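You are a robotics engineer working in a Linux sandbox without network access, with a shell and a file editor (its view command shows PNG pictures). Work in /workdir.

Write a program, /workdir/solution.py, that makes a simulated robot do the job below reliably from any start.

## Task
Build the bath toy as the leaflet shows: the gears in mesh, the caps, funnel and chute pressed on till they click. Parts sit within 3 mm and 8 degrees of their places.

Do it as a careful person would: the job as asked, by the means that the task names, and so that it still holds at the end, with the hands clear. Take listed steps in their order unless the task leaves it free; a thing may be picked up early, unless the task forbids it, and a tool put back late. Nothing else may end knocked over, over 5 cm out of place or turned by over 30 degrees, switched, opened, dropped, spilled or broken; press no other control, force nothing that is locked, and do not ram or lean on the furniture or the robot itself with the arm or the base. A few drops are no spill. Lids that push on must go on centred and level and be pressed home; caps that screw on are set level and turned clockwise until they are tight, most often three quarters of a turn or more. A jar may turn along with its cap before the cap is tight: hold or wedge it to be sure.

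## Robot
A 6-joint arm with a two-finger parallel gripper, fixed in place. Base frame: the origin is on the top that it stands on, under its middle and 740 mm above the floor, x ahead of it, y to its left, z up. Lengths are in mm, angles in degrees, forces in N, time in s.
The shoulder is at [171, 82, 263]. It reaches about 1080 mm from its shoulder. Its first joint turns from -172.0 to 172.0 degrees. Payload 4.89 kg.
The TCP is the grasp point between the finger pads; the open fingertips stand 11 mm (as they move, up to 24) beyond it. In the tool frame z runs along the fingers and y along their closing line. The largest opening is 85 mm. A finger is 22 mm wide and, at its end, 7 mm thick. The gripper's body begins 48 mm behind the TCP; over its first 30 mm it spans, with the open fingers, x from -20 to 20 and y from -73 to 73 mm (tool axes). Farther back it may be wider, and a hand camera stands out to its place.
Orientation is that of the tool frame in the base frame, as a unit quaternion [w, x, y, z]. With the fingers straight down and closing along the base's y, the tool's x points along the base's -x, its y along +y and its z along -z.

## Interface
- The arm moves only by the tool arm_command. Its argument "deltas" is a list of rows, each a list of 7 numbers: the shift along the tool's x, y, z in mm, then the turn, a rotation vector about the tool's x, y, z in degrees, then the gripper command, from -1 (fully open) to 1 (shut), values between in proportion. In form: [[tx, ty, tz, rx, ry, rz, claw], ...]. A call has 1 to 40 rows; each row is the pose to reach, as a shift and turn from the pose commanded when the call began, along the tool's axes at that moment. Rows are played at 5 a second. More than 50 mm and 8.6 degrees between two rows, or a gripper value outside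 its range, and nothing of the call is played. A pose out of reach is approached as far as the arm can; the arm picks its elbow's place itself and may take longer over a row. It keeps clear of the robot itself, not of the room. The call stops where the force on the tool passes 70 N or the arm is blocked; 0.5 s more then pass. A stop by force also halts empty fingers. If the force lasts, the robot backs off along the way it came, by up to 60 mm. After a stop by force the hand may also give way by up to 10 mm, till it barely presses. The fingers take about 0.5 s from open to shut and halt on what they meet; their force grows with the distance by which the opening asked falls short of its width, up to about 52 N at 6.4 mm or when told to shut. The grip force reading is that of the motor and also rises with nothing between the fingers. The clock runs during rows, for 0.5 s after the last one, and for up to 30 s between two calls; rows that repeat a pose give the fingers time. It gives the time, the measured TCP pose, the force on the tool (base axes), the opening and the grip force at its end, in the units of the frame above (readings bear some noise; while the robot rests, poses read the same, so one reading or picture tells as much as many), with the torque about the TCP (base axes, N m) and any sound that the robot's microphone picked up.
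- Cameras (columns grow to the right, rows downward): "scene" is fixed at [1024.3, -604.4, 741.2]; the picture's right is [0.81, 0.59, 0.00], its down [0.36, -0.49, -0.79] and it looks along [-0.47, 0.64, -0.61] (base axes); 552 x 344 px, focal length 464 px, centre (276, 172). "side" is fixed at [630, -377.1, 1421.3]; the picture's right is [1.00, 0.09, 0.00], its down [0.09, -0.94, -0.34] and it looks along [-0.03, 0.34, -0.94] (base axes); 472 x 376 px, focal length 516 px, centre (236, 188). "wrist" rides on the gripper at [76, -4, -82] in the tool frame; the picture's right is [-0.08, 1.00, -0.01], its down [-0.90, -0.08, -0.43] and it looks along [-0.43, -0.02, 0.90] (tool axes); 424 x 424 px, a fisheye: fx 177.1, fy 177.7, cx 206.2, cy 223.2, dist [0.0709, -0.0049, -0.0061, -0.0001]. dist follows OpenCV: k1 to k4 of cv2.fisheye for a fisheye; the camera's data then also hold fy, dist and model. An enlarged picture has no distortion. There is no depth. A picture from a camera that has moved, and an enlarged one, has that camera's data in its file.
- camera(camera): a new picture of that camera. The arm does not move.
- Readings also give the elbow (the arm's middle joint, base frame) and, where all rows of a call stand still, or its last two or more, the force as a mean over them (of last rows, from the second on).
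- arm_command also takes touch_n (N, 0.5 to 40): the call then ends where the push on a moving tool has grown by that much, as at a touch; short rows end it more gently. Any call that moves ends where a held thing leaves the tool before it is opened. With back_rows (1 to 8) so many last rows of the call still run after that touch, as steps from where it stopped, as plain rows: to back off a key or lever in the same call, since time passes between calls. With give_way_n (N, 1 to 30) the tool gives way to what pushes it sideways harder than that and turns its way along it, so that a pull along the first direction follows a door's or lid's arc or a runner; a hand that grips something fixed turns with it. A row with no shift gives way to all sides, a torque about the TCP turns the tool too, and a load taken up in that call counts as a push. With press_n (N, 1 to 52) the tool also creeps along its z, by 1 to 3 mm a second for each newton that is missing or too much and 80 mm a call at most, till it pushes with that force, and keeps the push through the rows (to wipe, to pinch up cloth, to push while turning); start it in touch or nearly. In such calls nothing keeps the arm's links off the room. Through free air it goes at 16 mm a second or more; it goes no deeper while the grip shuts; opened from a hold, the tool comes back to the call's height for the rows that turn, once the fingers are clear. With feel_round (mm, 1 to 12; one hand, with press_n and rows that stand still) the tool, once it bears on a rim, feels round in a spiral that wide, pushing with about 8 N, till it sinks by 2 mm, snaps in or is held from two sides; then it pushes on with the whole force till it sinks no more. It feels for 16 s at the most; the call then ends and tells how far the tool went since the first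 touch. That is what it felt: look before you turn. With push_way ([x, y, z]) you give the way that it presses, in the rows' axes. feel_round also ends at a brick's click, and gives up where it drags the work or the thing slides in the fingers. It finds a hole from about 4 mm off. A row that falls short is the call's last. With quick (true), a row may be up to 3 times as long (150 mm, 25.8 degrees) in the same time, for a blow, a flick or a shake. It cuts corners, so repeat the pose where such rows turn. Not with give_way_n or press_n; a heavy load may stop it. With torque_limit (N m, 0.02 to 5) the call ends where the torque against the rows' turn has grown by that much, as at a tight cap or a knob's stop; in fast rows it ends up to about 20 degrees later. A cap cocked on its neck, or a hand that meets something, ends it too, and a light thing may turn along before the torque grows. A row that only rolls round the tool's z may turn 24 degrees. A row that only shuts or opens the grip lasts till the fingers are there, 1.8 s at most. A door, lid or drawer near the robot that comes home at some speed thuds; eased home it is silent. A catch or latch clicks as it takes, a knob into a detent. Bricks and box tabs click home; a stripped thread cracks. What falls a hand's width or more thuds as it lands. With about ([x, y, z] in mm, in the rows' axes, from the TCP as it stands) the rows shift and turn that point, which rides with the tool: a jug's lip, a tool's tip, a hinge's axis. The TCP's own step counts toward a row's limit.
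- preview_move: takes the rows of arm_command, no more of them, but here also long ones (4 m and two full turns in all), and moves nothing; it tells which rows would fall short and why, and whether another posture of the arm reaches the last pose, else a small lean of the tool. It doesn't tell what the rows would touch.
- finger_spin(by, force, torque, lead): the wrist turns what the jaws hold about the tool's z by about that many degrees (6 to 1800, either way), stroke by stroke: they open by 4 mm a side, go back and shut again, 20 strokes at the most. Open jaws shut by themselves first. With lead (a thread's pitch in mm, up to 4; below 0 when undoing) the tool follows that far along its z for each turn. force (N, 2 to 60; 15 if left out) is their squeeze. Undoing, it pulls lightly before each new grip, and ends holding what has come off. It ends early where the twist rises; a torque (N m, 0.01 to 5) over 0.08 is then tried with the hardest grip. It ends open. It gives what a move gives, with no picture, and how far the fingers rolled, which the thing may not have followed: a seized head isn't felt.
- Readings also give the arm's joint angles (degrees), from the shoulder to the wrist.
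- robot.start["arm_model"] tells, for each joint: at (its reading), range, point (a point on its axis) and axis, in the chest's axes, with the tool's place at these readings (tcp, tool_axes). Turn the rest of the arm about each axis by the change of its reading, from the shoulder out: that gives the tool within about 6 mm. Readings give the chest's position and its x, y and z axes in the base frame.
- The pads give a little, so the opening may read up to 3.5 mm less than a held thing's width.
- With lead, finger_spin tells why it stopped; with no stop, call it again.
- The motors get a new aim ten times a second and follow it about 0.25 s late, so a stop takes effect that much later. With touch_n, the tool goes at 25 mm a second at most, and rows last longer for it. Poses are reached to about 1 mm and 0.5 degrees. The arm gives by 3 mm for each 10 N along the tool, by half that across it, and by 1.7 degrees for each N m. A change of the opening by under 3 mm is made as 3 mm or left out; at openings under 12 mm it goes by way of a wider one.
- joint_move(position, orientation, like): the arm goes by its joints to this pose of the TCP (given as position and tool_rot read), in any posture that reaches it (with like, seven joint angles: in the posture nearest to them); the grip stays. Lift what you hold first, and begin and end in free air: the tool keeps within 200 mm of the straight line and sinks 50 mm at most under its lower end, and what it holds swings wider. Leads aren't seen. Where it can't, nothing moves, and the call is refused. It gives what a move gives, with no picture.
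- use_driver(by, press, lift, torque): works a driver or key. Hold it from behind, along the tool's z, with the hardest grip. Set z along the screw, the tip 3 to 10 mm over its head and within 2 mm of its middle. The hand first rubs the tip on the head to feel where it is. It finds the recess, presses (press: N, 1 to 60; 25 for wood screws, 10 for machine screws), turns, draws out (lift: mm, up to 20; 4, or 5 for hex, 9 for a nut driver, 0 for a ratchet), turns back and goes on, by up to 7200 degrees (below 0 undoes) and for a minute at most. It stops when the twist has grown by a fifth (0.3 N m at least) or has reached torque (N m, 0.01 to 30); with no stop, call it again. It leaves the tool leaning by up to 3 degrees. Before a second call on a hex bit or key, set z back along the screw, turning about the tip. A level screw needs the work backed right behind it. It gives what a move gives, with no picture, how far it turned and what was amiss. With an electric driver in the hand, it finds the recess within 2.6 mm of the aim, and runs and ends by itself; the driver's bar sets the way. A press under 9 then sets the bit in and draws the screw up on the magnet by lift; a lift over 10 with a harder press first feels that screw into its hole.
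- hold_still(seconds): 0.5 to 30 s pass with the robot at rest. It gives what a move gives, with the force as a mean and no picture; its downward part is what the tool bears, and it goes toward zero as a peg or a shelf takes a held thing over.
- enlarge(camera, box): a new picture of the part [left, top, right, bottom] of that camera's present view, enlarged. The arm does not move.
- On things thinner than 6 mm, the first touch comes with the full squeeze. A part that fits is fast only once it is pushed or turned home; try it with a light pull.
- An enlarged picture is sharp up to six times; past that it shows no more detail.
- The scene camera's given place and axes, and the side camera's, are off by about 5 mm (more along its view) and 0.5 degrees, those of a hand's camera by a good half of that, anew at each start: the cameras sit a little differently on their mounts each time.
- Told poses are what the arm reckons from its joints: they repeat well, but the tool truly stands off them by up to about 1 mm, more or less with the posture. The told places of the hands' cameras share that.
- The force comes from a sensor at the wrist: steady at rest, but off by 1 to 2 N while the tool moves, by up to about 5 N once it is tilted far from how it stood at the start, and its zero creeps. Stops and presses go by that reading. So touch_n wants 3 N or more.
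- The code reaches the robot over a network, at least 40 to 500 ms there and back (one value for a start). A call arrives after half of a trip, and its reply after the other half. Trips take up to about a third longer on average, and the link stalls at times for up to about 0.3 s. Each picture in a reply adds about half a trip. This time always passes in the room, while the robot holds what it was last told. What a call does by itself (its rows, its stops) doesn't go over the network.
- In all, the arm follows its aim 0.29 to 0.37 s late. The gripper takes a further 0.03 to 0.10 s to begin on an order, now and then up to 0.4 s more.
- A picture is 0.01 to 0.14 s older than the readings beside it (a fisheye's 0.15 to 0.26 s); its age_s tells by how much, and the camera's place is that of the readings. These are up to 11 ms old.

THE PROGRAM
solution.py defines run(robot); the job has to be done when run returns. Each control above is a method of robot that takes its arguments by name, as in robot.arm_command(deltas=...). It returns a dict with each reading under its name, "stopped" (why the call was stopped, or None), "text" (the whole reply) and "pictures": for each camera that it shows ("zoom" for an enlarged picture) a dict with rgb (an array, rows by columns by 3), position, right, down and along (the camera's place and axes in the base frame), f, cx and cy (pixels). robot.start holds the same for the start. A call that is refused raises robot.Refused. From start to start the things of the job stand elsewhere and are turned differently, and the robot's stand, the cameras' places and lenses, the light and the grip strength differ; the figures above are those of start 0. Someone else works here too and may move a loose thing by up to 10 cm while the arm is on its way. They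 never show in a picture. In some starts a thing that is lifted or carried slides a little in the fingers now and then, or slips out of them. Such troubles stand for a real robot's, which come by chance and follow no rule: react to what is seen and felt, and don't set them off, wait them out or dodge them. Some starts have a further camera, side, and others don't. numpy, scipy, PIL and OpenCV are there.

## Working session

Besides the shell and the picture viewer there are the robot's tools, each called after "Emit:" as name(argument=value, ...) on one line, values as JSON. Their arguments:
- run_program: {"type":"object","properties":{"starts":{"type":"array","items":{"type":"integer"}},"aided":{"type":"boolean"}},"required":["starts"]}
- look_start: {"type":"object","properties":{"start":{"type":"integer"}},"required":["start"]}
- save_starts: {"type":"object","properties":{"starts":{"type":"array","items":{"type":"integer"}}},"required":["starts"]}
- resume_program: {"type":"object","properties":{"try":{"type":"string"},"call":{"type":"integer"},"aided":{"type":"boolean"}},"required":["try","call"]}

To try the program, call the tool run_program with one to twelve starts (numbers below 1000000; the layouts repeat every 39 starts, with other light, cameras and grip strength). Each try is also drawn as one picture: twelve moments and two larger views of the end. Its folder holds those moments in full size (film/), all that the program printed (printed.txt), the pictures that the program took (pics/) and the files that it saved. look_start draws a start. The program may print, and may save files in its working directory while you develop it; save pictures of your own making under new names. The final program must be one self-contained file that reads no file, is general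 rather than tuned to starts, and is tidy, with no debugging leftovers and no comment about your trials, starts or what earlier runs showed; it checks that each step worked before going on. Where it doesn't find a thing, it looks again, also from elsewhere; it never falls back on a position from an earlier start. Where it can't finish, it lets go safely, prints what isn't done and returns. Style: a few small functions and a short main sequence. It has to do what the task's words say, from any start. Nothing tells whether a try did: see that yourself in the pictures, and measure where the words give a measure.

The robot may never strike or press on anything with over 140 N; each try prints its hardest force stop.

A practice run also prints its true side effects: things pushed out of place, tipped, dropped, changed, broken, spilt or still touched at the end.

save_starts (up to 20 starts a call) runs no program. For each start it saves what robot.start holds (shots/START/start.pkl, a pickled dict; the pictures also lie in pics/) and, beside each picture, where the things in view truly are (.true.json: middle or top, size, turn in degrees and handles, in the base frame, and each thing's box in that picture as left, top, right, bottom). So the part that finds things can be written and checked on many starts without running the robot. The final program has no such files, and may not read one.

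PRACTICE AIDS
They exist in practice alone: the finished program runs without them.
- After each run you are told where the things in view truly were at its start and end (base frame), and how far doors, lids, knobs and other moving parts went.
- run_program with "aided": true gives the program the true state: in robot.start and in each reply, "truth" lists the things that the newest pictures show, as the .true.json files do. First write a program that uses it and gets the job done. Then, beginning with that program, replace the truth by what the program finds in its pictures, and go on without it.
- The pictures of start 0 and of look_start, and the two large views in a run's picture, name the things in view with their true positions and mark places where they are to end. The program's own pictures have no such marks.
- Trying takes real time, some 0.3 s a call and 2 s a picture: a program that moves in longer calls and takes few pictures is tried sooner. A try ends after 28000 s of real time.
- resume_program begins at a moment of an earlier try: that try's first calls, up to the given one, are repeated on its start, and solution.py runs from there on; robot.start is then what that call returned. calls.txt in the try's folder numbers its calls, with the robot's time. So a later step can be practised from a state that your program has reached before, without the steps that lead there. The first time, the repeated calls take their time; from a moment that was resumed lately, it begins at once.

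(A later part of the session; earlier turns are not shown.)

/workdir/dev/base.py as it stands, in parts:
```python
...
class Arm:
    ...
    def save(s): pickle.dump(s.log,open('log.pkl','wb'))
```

```bash
cd /workdir && cat runs/041_start216/printed.txt | tail -40; ls runs/041_start216; sed -n 355,520p runs/041_start216/calls.txt | cut -c1-160
```

```text
Trying again: stopped in row 12: the held thing left the tool; the commanded pose is now the measured one
Trying again: the fingers missed the chute
Trying again: the chute has moved
Trying again: the chute has moved
Trying again: stopped in row 9: the held thing left the tool; the commanded pose is now the measured one
Trying again: stopped in row 5: the held thing left the tool; the commanded pose is now the measured one
Trying again: the chute has slipped out
Trying again: the chute can't be gripped where it lies
Not done: chute, funnel (the chute could not be fitted).
calls.txt
film
film.png
pics
printed.txt
solution.py
355 519.0 s arm_command
356 520.5 s arm_command
357 522.6 s arm_command
358 524.5 s arm_command
359 524.7 s preview_move
360 527.9 s arm_command
361 529.1 s hold_still
362 529.4 s enlarge
363 530.0 s preview_move
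364 533.1 s arm_command
365 534.3 s hold_still
366 534.5 s enlarge
367 535.7 s preview_move
368 538.0 s arm_command
369 539.3 s hold_still
370 539.5 s enlarge
371 540.0 s preview_move
372 543.9 s arm_command
373 545.1 s hold_still
374 545.4 s enlarge
375 545.9 s preview_move
376 548.8 s arm_command
377 550.0 s hold_still
378 550.3 s enlarge
379 550.8 s preview_move
380 552.7 s arm_command
381 554.0 s hold_still
382 554.2 s enlarge
383 554.7 s preview_move
384 557.0 s arm_command
385 558.2 s hold_still
386 558.5 s enlarge
387 566.9 s arm_command
388 569.6 s preview_move
389 571.9 s arm_command
390 573.2 s arm_command
391 574.5 s hold_still
392 574.7 s enlarge
393 576.0 s arm_command
394 578.3 s arm_command
395 580.1 s arm_command
396 581.6 s arm_command
397 583.3 s arm_command
398 584.4 s arm_command
399 588.9 s arm_command
400 589.3 s preview_move
401 594.2 s arm_command
402 597.1 s arm_command
403 601.6 s arm_command
404 603.4 s arm_command
405 606.3 s arm_command
406 608.2 s arm_command
407 608.5 s preview_move
408 613.4 s arm_command
409 614.7 s hold_still
410 614.9 s enlarge
411 615.4 s preview_move
412 617.3 s arm_command
413 618.6 s hold_still
414 618.8 s enlarge
415 619.2 s preview_move
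416 621.4 s arm_command
417 622.6 s hold_still
418 622.9 s enlarge
419 625.3 s arm_command
420 625.5 s preview_move
421 627.0 s arm_command
422 628.2 s arm_command
423 629.5 s hold_still
424 629.8 s enlarge
425 631.3 s arm_command
426 633.4 s arm_command
427 635.1 s arm_command
428 636.8 s arm_command
429 638.5 s arm_command
430 640.6 s arm_command
431 642.6 s arm_command
432 642.8 s preview_move
433 644.9 s arm_command
434 646.1 s hold_still
435 646.4 s enlarge
436 646.9 s preview_move
437 649.8 s arm_command
438 651.0 s hold_still
439 651.3 s enlarge
440 652.7 s preview_move
441 655.0 s arm_command
442 656.2 s hold_still
443 656.5 s enlarge
444 657.0 s preview_move
445 660.9 s arm_command
446 662.1 s hold_still
447 662.4 s enlarge
448 662.9 s preview_move
449 666.0 s arm_command
450 667.2 s hold_still
451 667.5 s enlarge
452 668.0 s preview_move
453 669.9 s arm_command
454 671.1 s hold_still
455 671.4 s enlarge
456 671.8 s preview_move
457 673.9 s arm_command
458 675.2 s hold_still
459 675.4 s enlarge
460 677.9 s arm_command
461 678.2 s preview_move
462 679.7 s arm_command
463 680.8 s arm_command
464 682.0 s hold_still
465 682.2 s enlarge
466 684.0 s arm_command
467 686.1 s arm_command
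468 688.0 s arm_command
469 688.3 s preview_move
470 690.2 s arm_command
471 691.4 s hold_still
472 691.6 s enlarge
473 692.2 s preview_move
474 695.1 s arm_command
475 696.4 s hold_still
476 696.6 s enlarge
477 698.0 s preview_move
478 700.3 s arm_command
479 701.6 s hold_still
480 701.8 s enlarge
481 702.3 s preview_move
482 706.2 s arm_command
483 707.4 s hold_still
484 707.7 s enlarge
485 708.2 s preview_move
486 711.3 s arm_command
487 712.5 s hold_still
488 712.8 s enlarge
489 713.3 s preview_move
490 715.2 s arm_command
491 716.5 s hold_still
492 716.7 s enlarge
493 717.1 s preview_move
494 719.2 s arm_command
495 720.4 s hold_still
496 720.7 s enlarge
497 723.1 s arm_command
498 723.4 s preview_move
499 724.9 s arm_command
500 726.0 s arm_command
501 727.2 s hold_still
502 727.5 s enlarge
503 729.4 s arm_command
504 731.5 s arm_command
505 733.4 s arm_command
506 733.6 s preview_move
507 735.5 s arm_command
508 736.8 s hold_still
509 737.0 s enlarge
510 737.5 s preview_move
511 740.4 s arm_command
512 741.7 s hold_still
513 741.9 s enlarge
514 743.2 s preview_move
515 745.6 s arm_command
516 746.8 s hold_still
517 747.1 s enlarge
518 747.6 s preview_move
519 751.5 s arm_command
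520 752.7 s hold_still
```

```bash
cd /workdir && cat dev/c_arm.py dev/d_moves.py dev/e_bench.py dev/f_plan.py
```

```text
# ---------------------------------------------------------------- the robot

ROBOT_STAND = [box((-124, 154), (-219, 134), (68, 104)), lathe([(112, -15), (112, 72)], sides=16),
               lathe([(86, 100), (72, 330)], 60, 0, sides=16), lathe([(42, 100), (42, 900)], -90, -165, sides=8)]
WRIST = (0, 0, -242)  # in the tool frame


def fingertip(gap):
    """How far the fingertips stand beyond the TCP at that opening."""
    return np.sqrt(57 ** 2 - (gap / 2 - 5) ** 2) - 32.5


def hand_shape(gap):
    """Pads, fingers, knuckles and links of both sides, and the palm, in the tool frame."""
    y, z = gap / 2, fingertip(gap)
    side = [box((-11, 11), (y, y + 7), (z - 38, z)), box((-11, 11), (y + 7, y + 14), (z - 42, z - 6)),
            np.r_[box((-19, 19), (y, y + 12), (z - 42,)), box((-14, 14), (y + 33,), (z - 50,)),
                  box((-20, 20), (5, 62 + y / 4), (-80,))]]
    return side + [s * [1, -1, 1] for s in side] + [box((-38, 38), (-40, 40), (-80, -63))]


def hand_balls(gap, lens):
    """Balls that fill the hand and its camera, in the tool frame."""
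    y, z = gap / 2, fingertip(gap)
    side = [(x, y + 3.5, z - 3.5 - up, 3.5) for x in (-7.5, -2.5, 2.5, 7.5) for up in range(0, 36, 5)]
    side += [(x, y + 10.5, z - 10 - up, 3.5) for x in (-7.5, -2.5, 2.5, 7.5) for up in range(0, 31, 5)]
    side += [(x, *place, 10) for x in (-10, 0, 10) for place in
             ((y + 9, z - 47), (y + 22, z - 52), (35 + 0.6 * y, -50), (52 + y / 4, -70), (50 + y / 4, -90))]
    body = [(0, 0, -up, 40) for up in range(85, 210, 20)] + [(-40, 0, -75, 26), (-40, 0, -105, 26)]
    return np.r_[side, np.array(side) * [1, -1, 1, 1], body, [(*(lens + [5, 0, -11]), 25)]]


class Arm:
    """Kinematics, plain moves, the grip and the hand camera."""

    def __init__(self, robot):
        self.robot, self.reading, self.claw = robot, robot.start, -1.0
        self.heard = ""  # the sounds of the present step
        self.model = {key: np.array(value, float) for key, value in robot.start["arm_model"].items()}
        self.lens = robot.start["pictures"]["wrist"]
        self.camera = inv(self.pose) @ camera_pose(self.lens)
        self.mount = np.eye(4)  # from the camera's told pose to its true one
        self.white = np.ones(3)
        self.held = None  # the part in the fingers, posed in the tool frame
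        self.barred = []  # places of the wrist for which the arm has found no posture

    @property
    def pose(self):
        pose = frame(*self.reading["position"])
        pose[:3, :3] = Rotation.from_quat(np.roll(self.reading["tool_rot"], -1)).as_matrix()
        return pose

    @property
    def gap(self):
        return self.reading["finger_gap"]

    @property
    def clicked(self):
        return any(sound in self.heard.split("pop")[-1] for sound in ("snap", "click"))

    def chain(self, angles):
        """The joints' places and axes, and the tool's pose."""
        model, moved, places, axes = self.model, frame(*self.reading["chest position"]), [], []
        for point, axis, angle in zip(model["point"], model["axis"], np.radians(angles - model["at"])):
            places.append(put(moved, point))
            axes.append(moved[:3, :3] @ axis)
            turn = moved[:3, :3] @ cv2.Rodrigues(axis * angle)[0]
            moved[:3] = np.c_[turn, places[-1] - turn @ point]
        moved[:3] = np.c_[moved[:3, :3] @ model["tool_axes"].T, put(moved, model["tcp"])]
        return np.array(places), np.array(axes), moved

    def solve(self, pose):
        """The joint angles, elbow up, for a pose; None if it is out of easy reach."""
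        wrist = put(pose, WRIST)
        if sum(norm(place - wrist) < 15 for place in self.barred) >= 3:
            return None
        outward = bearing(wrist - self.model["point"][0]) - 20
        angles = np.array([outward, 30, 0, 105, 135, 90, wrap(outward - bearing(pose[:, 1]) + 90)])
        for _ in range(16):
            places, axes, tool = self.chain(angles)
            miss = np.r_[pose[:3, 3] - tool[:3, 3], 300 * cv2.Rodrigues(pose[:3, :3] @ tool[:3, :3].T)[0][:, 0]]
            if norm(miss) < 0.3:
                angles[6] = wrap(angles[6])
                low, high = self.model["range"].T + [[4, 4, 0, 12, 4, 195, 6], [-4, -4, 0, -6, -4, -15, -6]]
                return angles if np.all((low <= angles) & (angles <= high)) else None
            slopes = np.c_[np.cross(axes, tool[:3, 3] - places), 300 * axes]
            step = np.degrees(slopes @ np.linalg.solve(slopes.T @ slopes + np.eye(6), miss))
            angles = angles + step / max(1, abs(step).max() / 25)
        return None

    def hand(self, tool, gap):
        """Balls that fill the hand at that pose."""
        balls = hand_balls(gap, self.camera[:3, 3])
        return np.c_[put(tool, balls[:, :3]), balls[:, 3]]

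    def balls(self, angles, gap, load=None):
        """Balls that fill the elbow, the forearm, the wrist and the hand, and the corners of its load."""
        places, axes, tool = self.chain(angles)
        bends = [places[3] + 165 * axes[3], *places[3:6], put(tool, WRIST)]
        links = np.concatenate([np.linspace(a, b, int(norm(b - a) / 30) + 2) for a, b in zip(bends, bends[1:])])
        corners = load.moved(tool).corners if load else np.zeros((0, 3))
        return np.r_[as_balls(bends, 58), as_balls(links, 46), self.hand(tool, gap), as_balls(corners)]

    def rows(self, poses):
        rows, last = [], np.zeros(3)
        for step in inv(self.pose) @ poses:
            turn = turn_of(step)
            last = min(turn, turn * (1 - 360 / (norm(turn) + 1e-9)), key=lambda way: norm(way - last))
            rows.append(np.r_[step[:3, 3], last, self.claw].tolist())
        return rows

    def shortfall(self, poses):
        """Why the arm would fall short on its way through the poses; empty if it would not."""
        reply = self.robot.preview_move(deltas=self.rows(poses[::-(len(poses) // 40 + 1)][::-1]))
        if "would fall short" in reply: print("    PREVIEW", reply["text"][:200])  #D
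        why = reply.get("would fall short", "")
        if "no clear posture" in why:
            self.barred.append(put(poses[-1], WRIST))
        return why

    def play(self, poses, **options):
        """Goes through the poses; tells whether it got to the end."""
        for first in range(0, len(poses), 20):
            self.reading = self.robot.arm_command(deltas=self.rows(poses[first:first + 20]), **options)
            self.heard += str(self.reading.get("heard", ""))
            if "out of reach" in self.reading["text"]:
                self.barred += 2 * [put(poses[-1], WRIST)]
                return False
            if self.reading["stopped"]:
                return False
        return True

    def line(self, goal, step=25, **options):
        """Goes straight to the goal, `step` mm a row."""
        here = self.pose
        way = inv(here) @ goal
        count = int(max(norm(way[:3, 3]) / step, norm(turn_of(way)) / 6)) + 1
        return self.play([here @ share(way, (k + 1) / count) for k in range(count)], **options)

    def rise(self, height, step=15):
        return self.line(frame(z=height) @ self.pose, step)

    def settle(self, goal, point=(0, 0, 20), within=0.8):
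        """Corrects the pose till that point of the tool is where the goal puts it."""
        for gain in (1, 0.7, 0.5, 0.5):
            miss = put(goal, point) - put(self.pose, point)
            askew = norm(turn_of(inv(self.pose) @ goal)) > 0.7
            if norm(miss * [1, 1, 0.5]) < within and not askew:
                return
            self.line(goal if askew else frame(*gain * miss) @ self.pose, 10)

    def jaws(self, gap):
        self.claw = float(np.clip(1 - gap / 42.5, -1, 1))
        if not self.play([self.pose] * 3):
            self.play([self.pose] * 3)

    def zoom(self, point, radius, hiding=()):
        """A view from the hand camera of the ball round that point."""
        lens, local = self.lens, put(inv(self.pose @ self.camera), point)
        sides = np.arctan2(local[:2], local[2])[:, None] + np.arctan(radius / norm(local)) * np.linspace(-1, 1, 5)
        window = np.stack(np.meshgrid(*np.tan(np.clip(sides, -0.85, 0.85))), -1)
        slope = norm(window, axis=2, keepdims=True) + 1e-9
        bent = np.arctan(slope) * (1 + lens["dist"][0] * np.arctan(slope) ** 2)
        pixels = window / slope * bent * lens["f"] + [lens["cx"], lens["cy"]]
        part = [pixels[:, 0, 0].max(), pixels[0, :, 1].max(), pixels[:, -1, 0].min(), pixels[-1, :, 1].min()]
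        self.robot.hold_still(seconds=0.5)
        reply = self.robot.enlarge(camera="wrist", box=[round(v) for v in part])
        hand = [solid + 2 * np.sign(solid - solid.mean(0)) for solid in hand_shape(self.gap)]
        return View(reply["pictures"]["zoom"], self.mount, self.white, placed(self.pose, hand) + list(hiding))



# ---------------------------------------------------------------- ways through the air

def raised(arm, angles, height):
    """A posture like this one with the TCP at least that high, drawn toward the middle of the reach."""
    pose = arm.chain(angles)[2]
    if pose[2, 3] >= height:
        return angles
    outward = pose[:2, 3] - arm.model["point"][0, :2]
    for part in (0, 0.1, 0.2, 0.35, 0.5):
        result = arm.solve(frame(*outward * part * (550 / norm(outward) - 1), height - pose[2, 3]) @ pose)
        if result is not None and abs(result[6] - angles[6]) < 90:
            return result
    return angles


def route(arm, obstacles, goal, then=()):
    """The lowest clear way to the goal from which the arm can go on to the poses in `then`; else None."""
    def gaps(angles):  # to each solid: the elbow's, and that of all the rest
        return np.minimum.reduceat(obstacles.gaps(arm.balls(angles, arm.gap, arm.held)), [0, 1])

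    start, end = np.array(arm.reading["joint angles"]), arm.solve(goal)
    if end is None:
        return None
    room = np.minimum(22, np.minimum(gaps(start), gaps(end)) - 3)
    for height in (0, 110, 150, 200, 260, 320, 390):
        corners, postures = [start, raised(arm, start, height), raised(arm, end, height), end], []
        for a, b in zip(corners, corners[1:]):
            probes = [arm.chain(angles)[2] for angles in np.linspace(a, b, 9)]
            steps = [inv(p) @ q for p, q in zip(probes, probes[1:])]
            pace = max(max(norm(step[:3, 3]) / 40, norm(turn_of(step)) / 6.5) for step in steps)
            postures += list(np.linspace(a, b, int((16 if arm.held else 8) * pace) + 2)[1:])
        halfway = [(a + b) / 2 for a, b in zip([start] + postures, postures)]
        if all(np.all(gaps(angles) > room) for angles in postures + halfway):
            way = [arm.chain(angles)[2] for angles in postures]
            shortfall = arm.shortfall(way + list(then))
            if not shortfall:
                return way
            if "no clear posture" in shortfall:
                break
    return None


def follow(arm, way):
    if way is None:
        raise Trouble("there is no clear way")
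    if not arm.play(way) or norm((arm.pose - way[-1])[:3, 3]) > 12:
        raise Trouble(arm.reading["stopped"] or "the arm fell short")


def lookouts(arm, obstacles, point, distance, slant, yaw, pitch):
    """Clear poses with the camera on the point, those nearest to the wished distance and direction first."""
    options = product((0, 25, -25, 50, -50, 80, -80, 115, -115, 150, -150, 180),
                      (0, 12, -12, 24, -24), (0, -15, 15, -30), (0, 70, 150))
    for turn, aside, lean, back in sorted(options, key=lambda option: np.abs(option) @ (0.25, 1, 1.5, 0.33)):
        sight = put(frame(pitch=-slant - aside), [0, 0, distance + back])
        pose = frame(*point, yaw + turn, pitch + lean) @ DOWN @ frame(*(-sight - arm.camera[:3, 3]))
        if -16 < slant + aside < 36 and obstacles.clearance(arm.hand(pose, arm.gap)) > 22:
            angles = arm.solve(pose)
            if angles is not None and obstacles.clearance(arm.balls(angles, arm.gap)) > 22:
                yield pose


def go_look(arm, obstacles, point, distance, slant=10, yaw=None, pitch=0):
    yaw = bearing(arm.pose[:, 1]) - 90 if yaw is None else yaw
    for pose in islice(lookouts(arm, obstacles, point, distance, slant, yaw, pitch), 60):
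        if way := route(arm, obstacles, pose):
            return follow(arm, way)
    raise Trouble("there is no clear way to a place to look from")


# ---------------------------------------------------------------- finding things

BOARD_VIEWS = [(-140, 70, 230, -5, 0), (-140, -60, 190, 25, 0), (-50, -70, 230, -5, -12), (-50, 60, 190, 25, 0),
               (40, 70, 230, -5, 0), (40, -60, 190, 25, 12), (130, -70, 230, -5, 0), (130, 60, 190, 25, 0)]
NEAR_PLACES = [(0, 130), (-320, 130), (-320, -170), (0, -170), (320, -170), (320, 130)]
ALL_PLACES = [(x * way, y) for y, way in ((-240, 1), (0, -1), (240, 1)) for x in range(-550, 551, 220)]


class Bench:
    """What is known of the table: the board, the leaflet and the parts."""

    def __init__(self, board, scale):
        self.board, self.scale = board, scale
        self.leaflet, self.loose = [], []
        self.built = {}  # for each step that is done, its part
        self.lost = set()  # names of parts that a search has missed, so that a faint likeness is worth a look

    def on_board(self, shape):
        return placed(self.board, scaled(shape, self.scale))

    def height(self, nominal):
        return self.board[2, 3] + nominal * self.scale

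    def level(self, point):
        """The height of the board or the table under a point."""
        return self.height(DECK * np.all(abs(put(inv(self.board), point)[:2]) < self.scale * SLAB[0].max(0)[:2]))

    def obstacles(self, but=None, also=()):
        """The table, the walls behind and beside it, the robot's stand and all that is known to be on the table."""
        wide = (-2000, 2000)
        room = [box(wide, wide, (-100, 0)), box(wide, (485, 900), wide), box((770, 1200), wide, wide)]
        parts = [part.corners for part in [*self.built.values(), *self.loose, *also] if part is not but]
        return Obstacles(placed(self.board, room) + ROBOT_STAND + self.on_board(SLAB + POSTS) + self.leaflet + parts)

    def zoom(self, arm, point, radius):
        """A view without the fixed things that could be taken for parts."""
        view = arm.zoom(point, radius, self.leaflet + ROBOT_STAND[:2] + self.on_board(POSTS + FEET))
        for part in self.built.values():
            view.unknown &= coloured(view, part.colours[0], (-25, 25, -0.2)) & view.cover([part.corners]) == 0
        return view

    def notice(self, view):
        """Brings the list of loose parts up to date with a wide view."""
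        def same(part, other):
            apart = view.project(part.middle) - view.project(other.middle)
            return min(norm(part.middle - other.middle) / other.radius, norm(apart) / view.size(other)) < 0.75

        kinds = [kind.sized(self.scale) for kind in {step[0] for step in STEPS if step not in self.built}]
< truncated 114 characters >
        seen = [part for kind in kinds for part in spot_parts(view, kind, self.level, self.on_board(SLAB))
                if np.all(abs(put(inv(self.board), part.middle)[:2] - [0, 40]) < [680, 410])]
        self.loose = []
        for part in sorted(unseen + seen, key=lambda part: -part.score):
            least = 0.1 if part.name in self.lost else 0.4
            if part.score > least and not any(same(part, other) for other in self.loose):
                self.loose.append(part)
        print("    loose", [(p.name, round(float(p.score), 2), *p.middle[:2].round().tolist()) for p in self.loose])  #D

    def guess(self, kind, misses=()):
        """The likeliest loose part of that kind, but none where near looks have missed it three times."""
        return next((part for part in self.loose if part.name == kind.name
                     and sum(norm(part.middle - miss) < 30 for miss in misses) < 3), None)


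def overviews(arm):
    """Wide views of the table: those of the fixed cameras, then the hand's from high above."""
    yield from [View(picture) for name, picture in arm.robot.start["pictures"].items() if name != "wrist"]
    start = arm.pose
    for turn in (0, 25, -25, 50):
        arm.line(frame(yaw=turn) @ start, 40)
        yield arm.zoom(put(arm.pose, [0, 0, 400]), 480)


def find_board(arm):
    """The bench with the rough places of the board and the leaflet, checked from the hand camera."""
    views = []
    arm.rise(max(350 - arm.pose[2, 3], 0))
    for view in overviews(arm):
        views.append(view)
        if not (spotted := spot_board(view)):
            continue
        bench = Bench(*spotted)
        bench.leaflet = spot_leaflet(views, bench.board)[0]
        go_look(arm, bench.obstacles(), bench.board[:3, 3], 430, 15, bearing(bench.board[:, 3]))
        view = arm.zoom(bench.board[:3, 3], 200)
        if spotted := spot_board(view):
            bench.board, bench.scale = spotted
            if agreement(view, bench.on_board(SLAB)) > 0.5:
                return bench
    raise Trouble("the board is nowhere to be seen")


def fit_board(bench, views):
    """The board's pose and scale and the camera's mount; the fit begins anew from aside till the posts agree."""
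    slack = [10, 10, 10, 5, 0, 0, 0.05, 3, 3, 4, 0.4, 0.4, 0.4]
    shapes, fits = [scaled(shape, bench.scale) for shape in (SLAB, POSTS)], {}
    for shift in sorted(product((0, -5, 5), (0, -5, 5), (0, -8, 8)), key=norm):
        board, scale, mount = refine(shapes, bench.board @ frame(*shift), views, slack, (26, 18, 12, 8, 5, 3, 3))
        posts = placed(board, scaled(shapes[1], scale))
        likeness = np.mean([agreement(view, placed(view.pose @ inv(view.pose @ mount), posts)) for view in views])
        fits[likeness] = board, bench.scale * scale, mount
        print("board", board[:3, 3].round(2), round(bench.scale * scale, 4), mount[:3, 3].round(2), turn_of(mount).round(2), round(likeness, 2))  #D
        if likeness > 0.85:
            break
    if max(fits) < 0.5:
        raise Trouble("the board's axles and pegs could not be measured")
    return fits[max(fits)]


def measure_board(arm, bench):
    """Measures the leaflet, then the board and the hand camera's mount and colours from all sides."""
    face = bench.leaflet[0][:4].mean(0)
    go_look(arm, bench.obstacles(), face, 370, 25, bearing(bench.board[:, 1]), -15)
    views = [arm.zoom(face, 290)]
    leaflet, likeness = spot_leaflet(views, bench.board)
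    print("leaflet", likeness, abs(leaflet[0] - bench.leaflet[0]).max(0))  #D
    if likeness > 0.3:
        bench.leaflet = leaflet
    middle, outward = put(bench.board, [-25, 0, 30]), bearing(bench.board[:, 3])
    for turn, aside, distance, slant, pitch in BOARD_VIEWS:
        point = put(frame(*middle, outward + turn), [0, aside, 0])
        go_look(arm, bench.obstacles(), point, distance, slant, outward + turn, pitch)
        views.append(arm.zoom(middle, 105))
    bench.board, bench.scale, arm.mount = fit_board(bench, views[1:])
    for view in views:
        view.pose = view.pose @ arm.mount
    tips = [post[post[:, 2] > post[:, 2].max() - 0.1].mean(0) for post in bench.on_board(POSTS)]
    paper = np.linspace(*(0.97 * bench.leaflet[0][[0, 2]] + 0.03 * bench.leaflet[0][[3, 1]]), 8)
    arm.white = colour_cast(views, np.r_[tips, paper])
    print("white", arm.white)  #D
    arm.robot.extra.update(board=bench.board, scale=bench.scale, mount=arm.mount, leaflet=bench.leaflet, white=arm.white)  #D


def scan(arm, bench, point, distance=400, turn=0):
    """Notes the loose parts round a point, if it can be seen."""
    with suppress(Trouble):
        go_look(arm, bench.obstacles(), point, distance, yaw=bearing(point) + turn)
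        bench.notice(bench.zoom(arm, point, 0.53 * distance))


def examine(arm, bench, guess):
    """The exact pose of a part that was spotted, from two near views; None if it is not there."""
    views = []
    for slant in (-10, 25):
        go_look(arm, bench.obstacles(), guess.middle, 210, slant)
        views.append(bench.zoom(arm, guess.middle, guess.radius + 20))
    part = measure_part(views, guess, bench.level(guess.middle), bench.on_board(SLAB))
    print("  found", part.name, part.middle.round(1), "tilt", round(tilt_of(part.pose)), "score", round(part.score, 2))  #D
    arm.robot.extra.setdefault("drawn", []).append((len(arm.robot.log), part.solids))  #D
    return part if part.score > 0.45 and part.corners[:, 2].min() > bench.height(-5) else None


def find_part(arm, bench, kind):
    """A loose part of that kind with its exact pose: where it was last seen, else anywhere on the table."""
    places, misses = iter(NEAR_PLACES + ALL_PLACES), []
    while len(misses) < 20:
        if guess := bench.guess(kind, misses):
            scan(arm, bench, guess.middle, 270, (0, 70, -70)[len(misses) % 3])
            with suppress(Trouble):
                if (near := bench.guess(kind, misses)) and (part := examine(arm, bench, near)):
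                    bench.loose[bench.loose.index(near)] = part
                    return part
            misses.append((near or guess).middle)
        elif place := next(places, None):
            scan(arm, bench, put(bench.board, [*place, 0]))
        else:
            break
    bench.lost.add(kind.name)
    raise Trouble(f"no {kind.name} is to be found")


# ---------------------------------------------------------------- choosing a grip

OPEN_BY, LOOSE_BY = 13, 7  # how much wider than a part the jaws open to take it and to leave it
CARRY = 90  # the nominal height of a carried part's underside


@dataclass
class Grip:
    tool: np.ndarray  # the tool's pose in the part's frame
    width: float
    cost: float = 0

    @property
    def opening(self):
        return min(self.width + OPEN_BY, 85)


def grips(part, pitches):
    """The ways to hold the part with the fingers leaning by one of these angles."""
    yaws, rolls = ((0, 180), range(-20, 21, 10)) if part.symmetry == 360 else (range(0, 360, 15), (0,))
    for rank, (y, floor, width) in enumerate(part.grips):
        for yaw, pitch, roll, aside in product(yaws, pitches, rolls if any(pitches) else (0,), (0, -4, 4)):
            shift, lean = np.clip(pitch / 6, -5, 5), np.radians(abs(pitch))
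            pivot = frame(0, y, floor + 6 * np.cos(lean) + (11 - abs(shift)) * np.sin(lean), yaw)
            tool = pivot @ frame(aside, pitch=pitch, roll=roll) @ DOWN @ frame(shift, 0, 6 - fingertip(width))
            yield Grip(tool, width, 4 * rank + abs(pitch) / 3 + 2 * abs(roll) + abs(aside))


def upright_lean(part, tool):
    """How far and which way the hand has to lean to stand the part up; part way, if it holds top and bottom."""
    lies = [(0, 0)] if abs(tool[2, 1]) < 0.5 else part.fallen[1:]
    up = min([(frame(0, 0, 0, 0, *lie) @ tool)[2] for lie in lies], key=lambda up: up[2])
    return bearing((-up[2], norm(up[:2]))), frame(yaw=bearing(up))


def side_grips(arm, part):
    """The ways to hold a part from any side that is up; those that soonest stand it up cost the least."""
    body = Obstacles(part.shape)
    yaws = (0,) if part.symmetry == 360 else bearing(part.pose[2]) + np.arange(0, 180, 22.5)
    for (a, b), yaw, pitch, flip in product(part.holds, yaws, range(-175, 180, 10), (0, 180)):
        x, y, z = b - a
        width, roll = norm(b - a), bearing((np.hypot(x, y), z))
        pads = frame(yaw=yaw) @ frame(*(a + b) / 2, bearing((y, -x)), roll=roll) @ frame(pitch=pitch) @ DOWN
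        lean = 180 - tilt_of(part.pose @ pads)
        for shift, depth in product((0, -4, 4, -8, 8), (8, 4)) if lean < 63 else ():
            tool = pads @ frame(shift, 0, depth - fingertip(width), flip)
            if body.clearance(arm.hand(tool, width + LOOSE_BY)) > 1:
                effort = max(upright_lean(part, tool)[0], 45) + max(lean, 45) / 2 + roll / 2
                yield Grip(tool, width, effort + abs(shift) - depth)


def backed(tool, height):
    """The tool's pose, drawn back along its fingers till it is that much higher."""
    return tool @ frame(z=height / min(tool[2, 2], -0.5))


def has_room(arm, obstacles, tool, gap, lift):
    """Whether the arm can come down to that pose from `lift` higher up."""
    if obstacles.clearance(np.concatenate([arm.hand(backed(tool, z), gap) for z in (0, lift / 4, lift / 2)])) < 0.5:
        return False
    low, high = arm.solve(tool), arm.solve(backed(tool, lift))
    return (low is not None and high is not None and abs(low - high).max() < 90
            and obstacles.clearance(arm.balls(low, gap)) > 0 and obstacles.clearance(arm.balls(high, gap)) > 8)


def way_out(bench, part):
    """The least level shift that draws the part out from under the board, the stand or the paddle wheel."""
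    def plan(points):
        return cv2.convexHull(points.reshape(-1, 3)[:, :2].astype(np.float32))

    corners, margin = part.corners, lathe([(3, 0)], sides=8)
    wheel = [other.solids[2] for other in bench.built.values() if other.name == WHEEL.name]
    pairs = [(plan(low[:, None] + margin), plan(roof)) for roof in bench.on_board(SLAB) + ROBOT_STAND[:1] + wheel
             if len(low := corners[corners[:, 2] < roof[:, 2].min() + 1])]
    for shift in sorted(np.float32(list(product(range(-60, 61, 2), repeat=2))), key=norm):
        if not any(cv2.intersectConvexConvex(low + shift, roof)[0] > 0 for low, roof in pairs):
            return frame(*shift)
    return frame()


def lift_of(bench, part):
    return max(bench.height(CARRY) - part.corners[:, 2].min(), 20)


def free_places(bench, part):
    """Upright poses for the part on bare table, the nearest first."""
    obstacles = bench.obstacles(but=part)
    points = put(bench.board, box(range(-400, 401, 40), range(-280, 161, 40), (0,)))
    ring = np.concatenate([lathe([(r, 12)], sides=16) for r in np.linspace(5, part.radius + 35, 6)])
    points = [p for p in points if 400 < norm(p[:2]) < 800 and obstacles.clearance(as_balls(p + ring)) > 10]
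    return [frame(*point) for point in sorted(points, key=lambda point: norm(point - part.middle))[:12:2]]


def set_downs(arm, bench, obstacles, part, grip, place, turns=range(0, 360, 30)):
    """The part's poses at that place, in those of the turns that leave the arm room."""
    def roll(goal):
        tools = [pose @ grip.tool for pose in (part.pose, goal)]
        return abs(wrap(np.subtract(*[bearing(tool[:, 1]) - bearing(tool[:, 3]) for tool in tools])))

    lift = lift_of(bench, part.at(place))
    goals = sorted([frame(*place[:3, 3], turn) @ frame(*-place[:3, 3]) @ place for turn in turns], key=roll)
    return (goal for goal in goals if has_room(arm, obstacles, goal @ grip.tool, grip.width + LOOSE_BY, lift))


def usable_grips(arm, bench, obstacles, part, candidates):
    """Those grips for which the arm has room where the part lies, the best first."""
    options, freed = [], part.moved(way_out(bench, part)).corners
    for grip in candidates:
        tool = part.pose @ grip.tool
        room = obstacles.clearance(arm.hand(tool, grip.opening))
        if room > 0.5:
            roll = abs(wrap(bearing(tool[:, 1]) - bearing(arm.pose[:, 1])))
            options.append((grip.cost - 1.5 * min(room, 6) + roll / 90, grip))
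    for _, grip in sorted(options, key=lambda option: option[0]):
        tool = part.pose @ grip.tool
        lifted = np.concatenate([freed + (backed(tool, z) - tool)[:3, 3] for z in range(10, 70, 10)])
        if (tilt_of(tool) > 170 or obstacles.clearance(as_balls(lifted)) > 0) and has_room(
                arm, obstacles, tool, grip.opening, lift_of(bench, part)):
            yield grip


def straight_plans(arm, bench, obstacles, part, seat):
    """The grips that bring the part to its seat, each with the part's pose there."""
    for grip in usable_grips(arm, bench, obstacles, part, grips(part, [0])):
        yield from zip([grip], set_downs(arm, bench, obstacles, part, grip, seat, np.arange(0, 360, part.symmetry)))


def detours(arm, bench, obstacles, part, seat):
    """The grips that bring the part to a place where it can be gripped better, each with its pose there."""
    def handy(goal):
        return any(straight_plans(arm, bench, obstacles, part.at(goal), seat))

    places = free_places(bench, part)
    turns = bearing(seat[:, 0]) + np.arange(-90, 91 if part.symmetry == 360 else 270, 30)
    for grip in islice(usable_grips(arm, bench, obstacles, part, grips(part, range(-60, 61, 12))), 40):
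        goals = chain(*[islice(set_downs(arm, bench, obstacles, part, grip, place, turns), 1) for place in places])
        yield from zip([grip], filter(handy, goals))


def rightings(arm, bench, obstacles, part, _seat):
    """The grips that turn a fallen part toward upright, the long way round if need be, each with its pose then."""
    places = free_places(bench, part)
    options = product(islice(usable_grips(arm, bench, obstacles, part, side_grips(arm, part)), 60), (60, 52, 42, -60))
    for grip, most in sorted(options, key=lambda option: option[0].cost - option[1]):
        lean, way = upright_lean(part, grip.tool)
        turned = DOWN @ way @ frame(pitch=min(lean, most)) @ inv(grip.tool @ way)
        resting = stood(part.at(turned), (0, 0, 0)).pose
        goals = (goal for place in places for goal in set_downs(arm, bench, obstacles, part, grip, place @ resting))
        yield from zip([grip], goals)


def choose_grip(arm, bench, part, seat):
    """A grip, the pose to which it brings the part, and the arm's way to above the part."""
    arm.jaws(part.grips[0][2] + OPEN_BY)
    for plans in (straight_plans, detours, rightings):
        for grip, goal in islice(plans(arm, bench, bench.obstacles(but=part), part, seat), 15):
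            tool = part.pose @ grip.tool
            way = route(arm, bench.obstacles(), backed(tool, lift_of(bench, part)), [backed(tool, z) for z in (30, -2)])
            if way is not None:
                return grip, goal, way
    raise Trouble(f"the {part.name} can't be gripped where it lies")
```

```bash
cd /workdir && cat > /tmp/mz.py <<'E'
import sys,glob,re
from PIL import Image,ImageDraw
run=sys.argv[1]; want=[int(x) for x in sys.argv[2].split(',')]
calls=[int(l.split()[0]) for l in open(f'runs/{run}/calls.txt') if l.strip().endswith('enlarge')]
files=sorted(glob.glob(f'runs/{run}/pics/*_zoom.png'))
print(len(calls),len(files))
m=dict(zip(calls,files))
S=int(sys.argv[4]) if len(sys.argv)>4 else 300; C=int(sys.argv[3]) if len(sys.argv)>3 else 4
W=Image.new('RGB',(S*C,S*((len(want)+C-1)//C)))
for i,c in enumerate(want):
    im=Image.open(m[c]).convert('RGB').resize((S,S)); ImageDraw.Draw(im).text((3,3),str(c),fill='red'); W.paste(im,(i%C*S,i//C*S))
W.save('/tmp/m.png')
print([c for c in calls if c>360])
E
python3 /tmp/mz.py 041_start216 392,410,418,424,459,465,496,502 4 330
```

```text
129 129
[362, 366, 370, 374, 378, 382, 386, 392, 410, 414, 418, 424, 435, 439, 443, 447, 451, 455, 459, 465, 472, 476, 480, 484, 488, 492, 496, 502, 509, 513, 517, 521, 525, 529, 533, 539, 558, 562, 566, 572, 588, 592, 596, 600, 604, 608, 612, 619, 638, 642, 646, 652, 668, 672, 676, 680, 684, 688, 692, 699, 716, 720, 724, 730, 750, 754, 758, 762, 766, 770, 774, 782, 786]
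```

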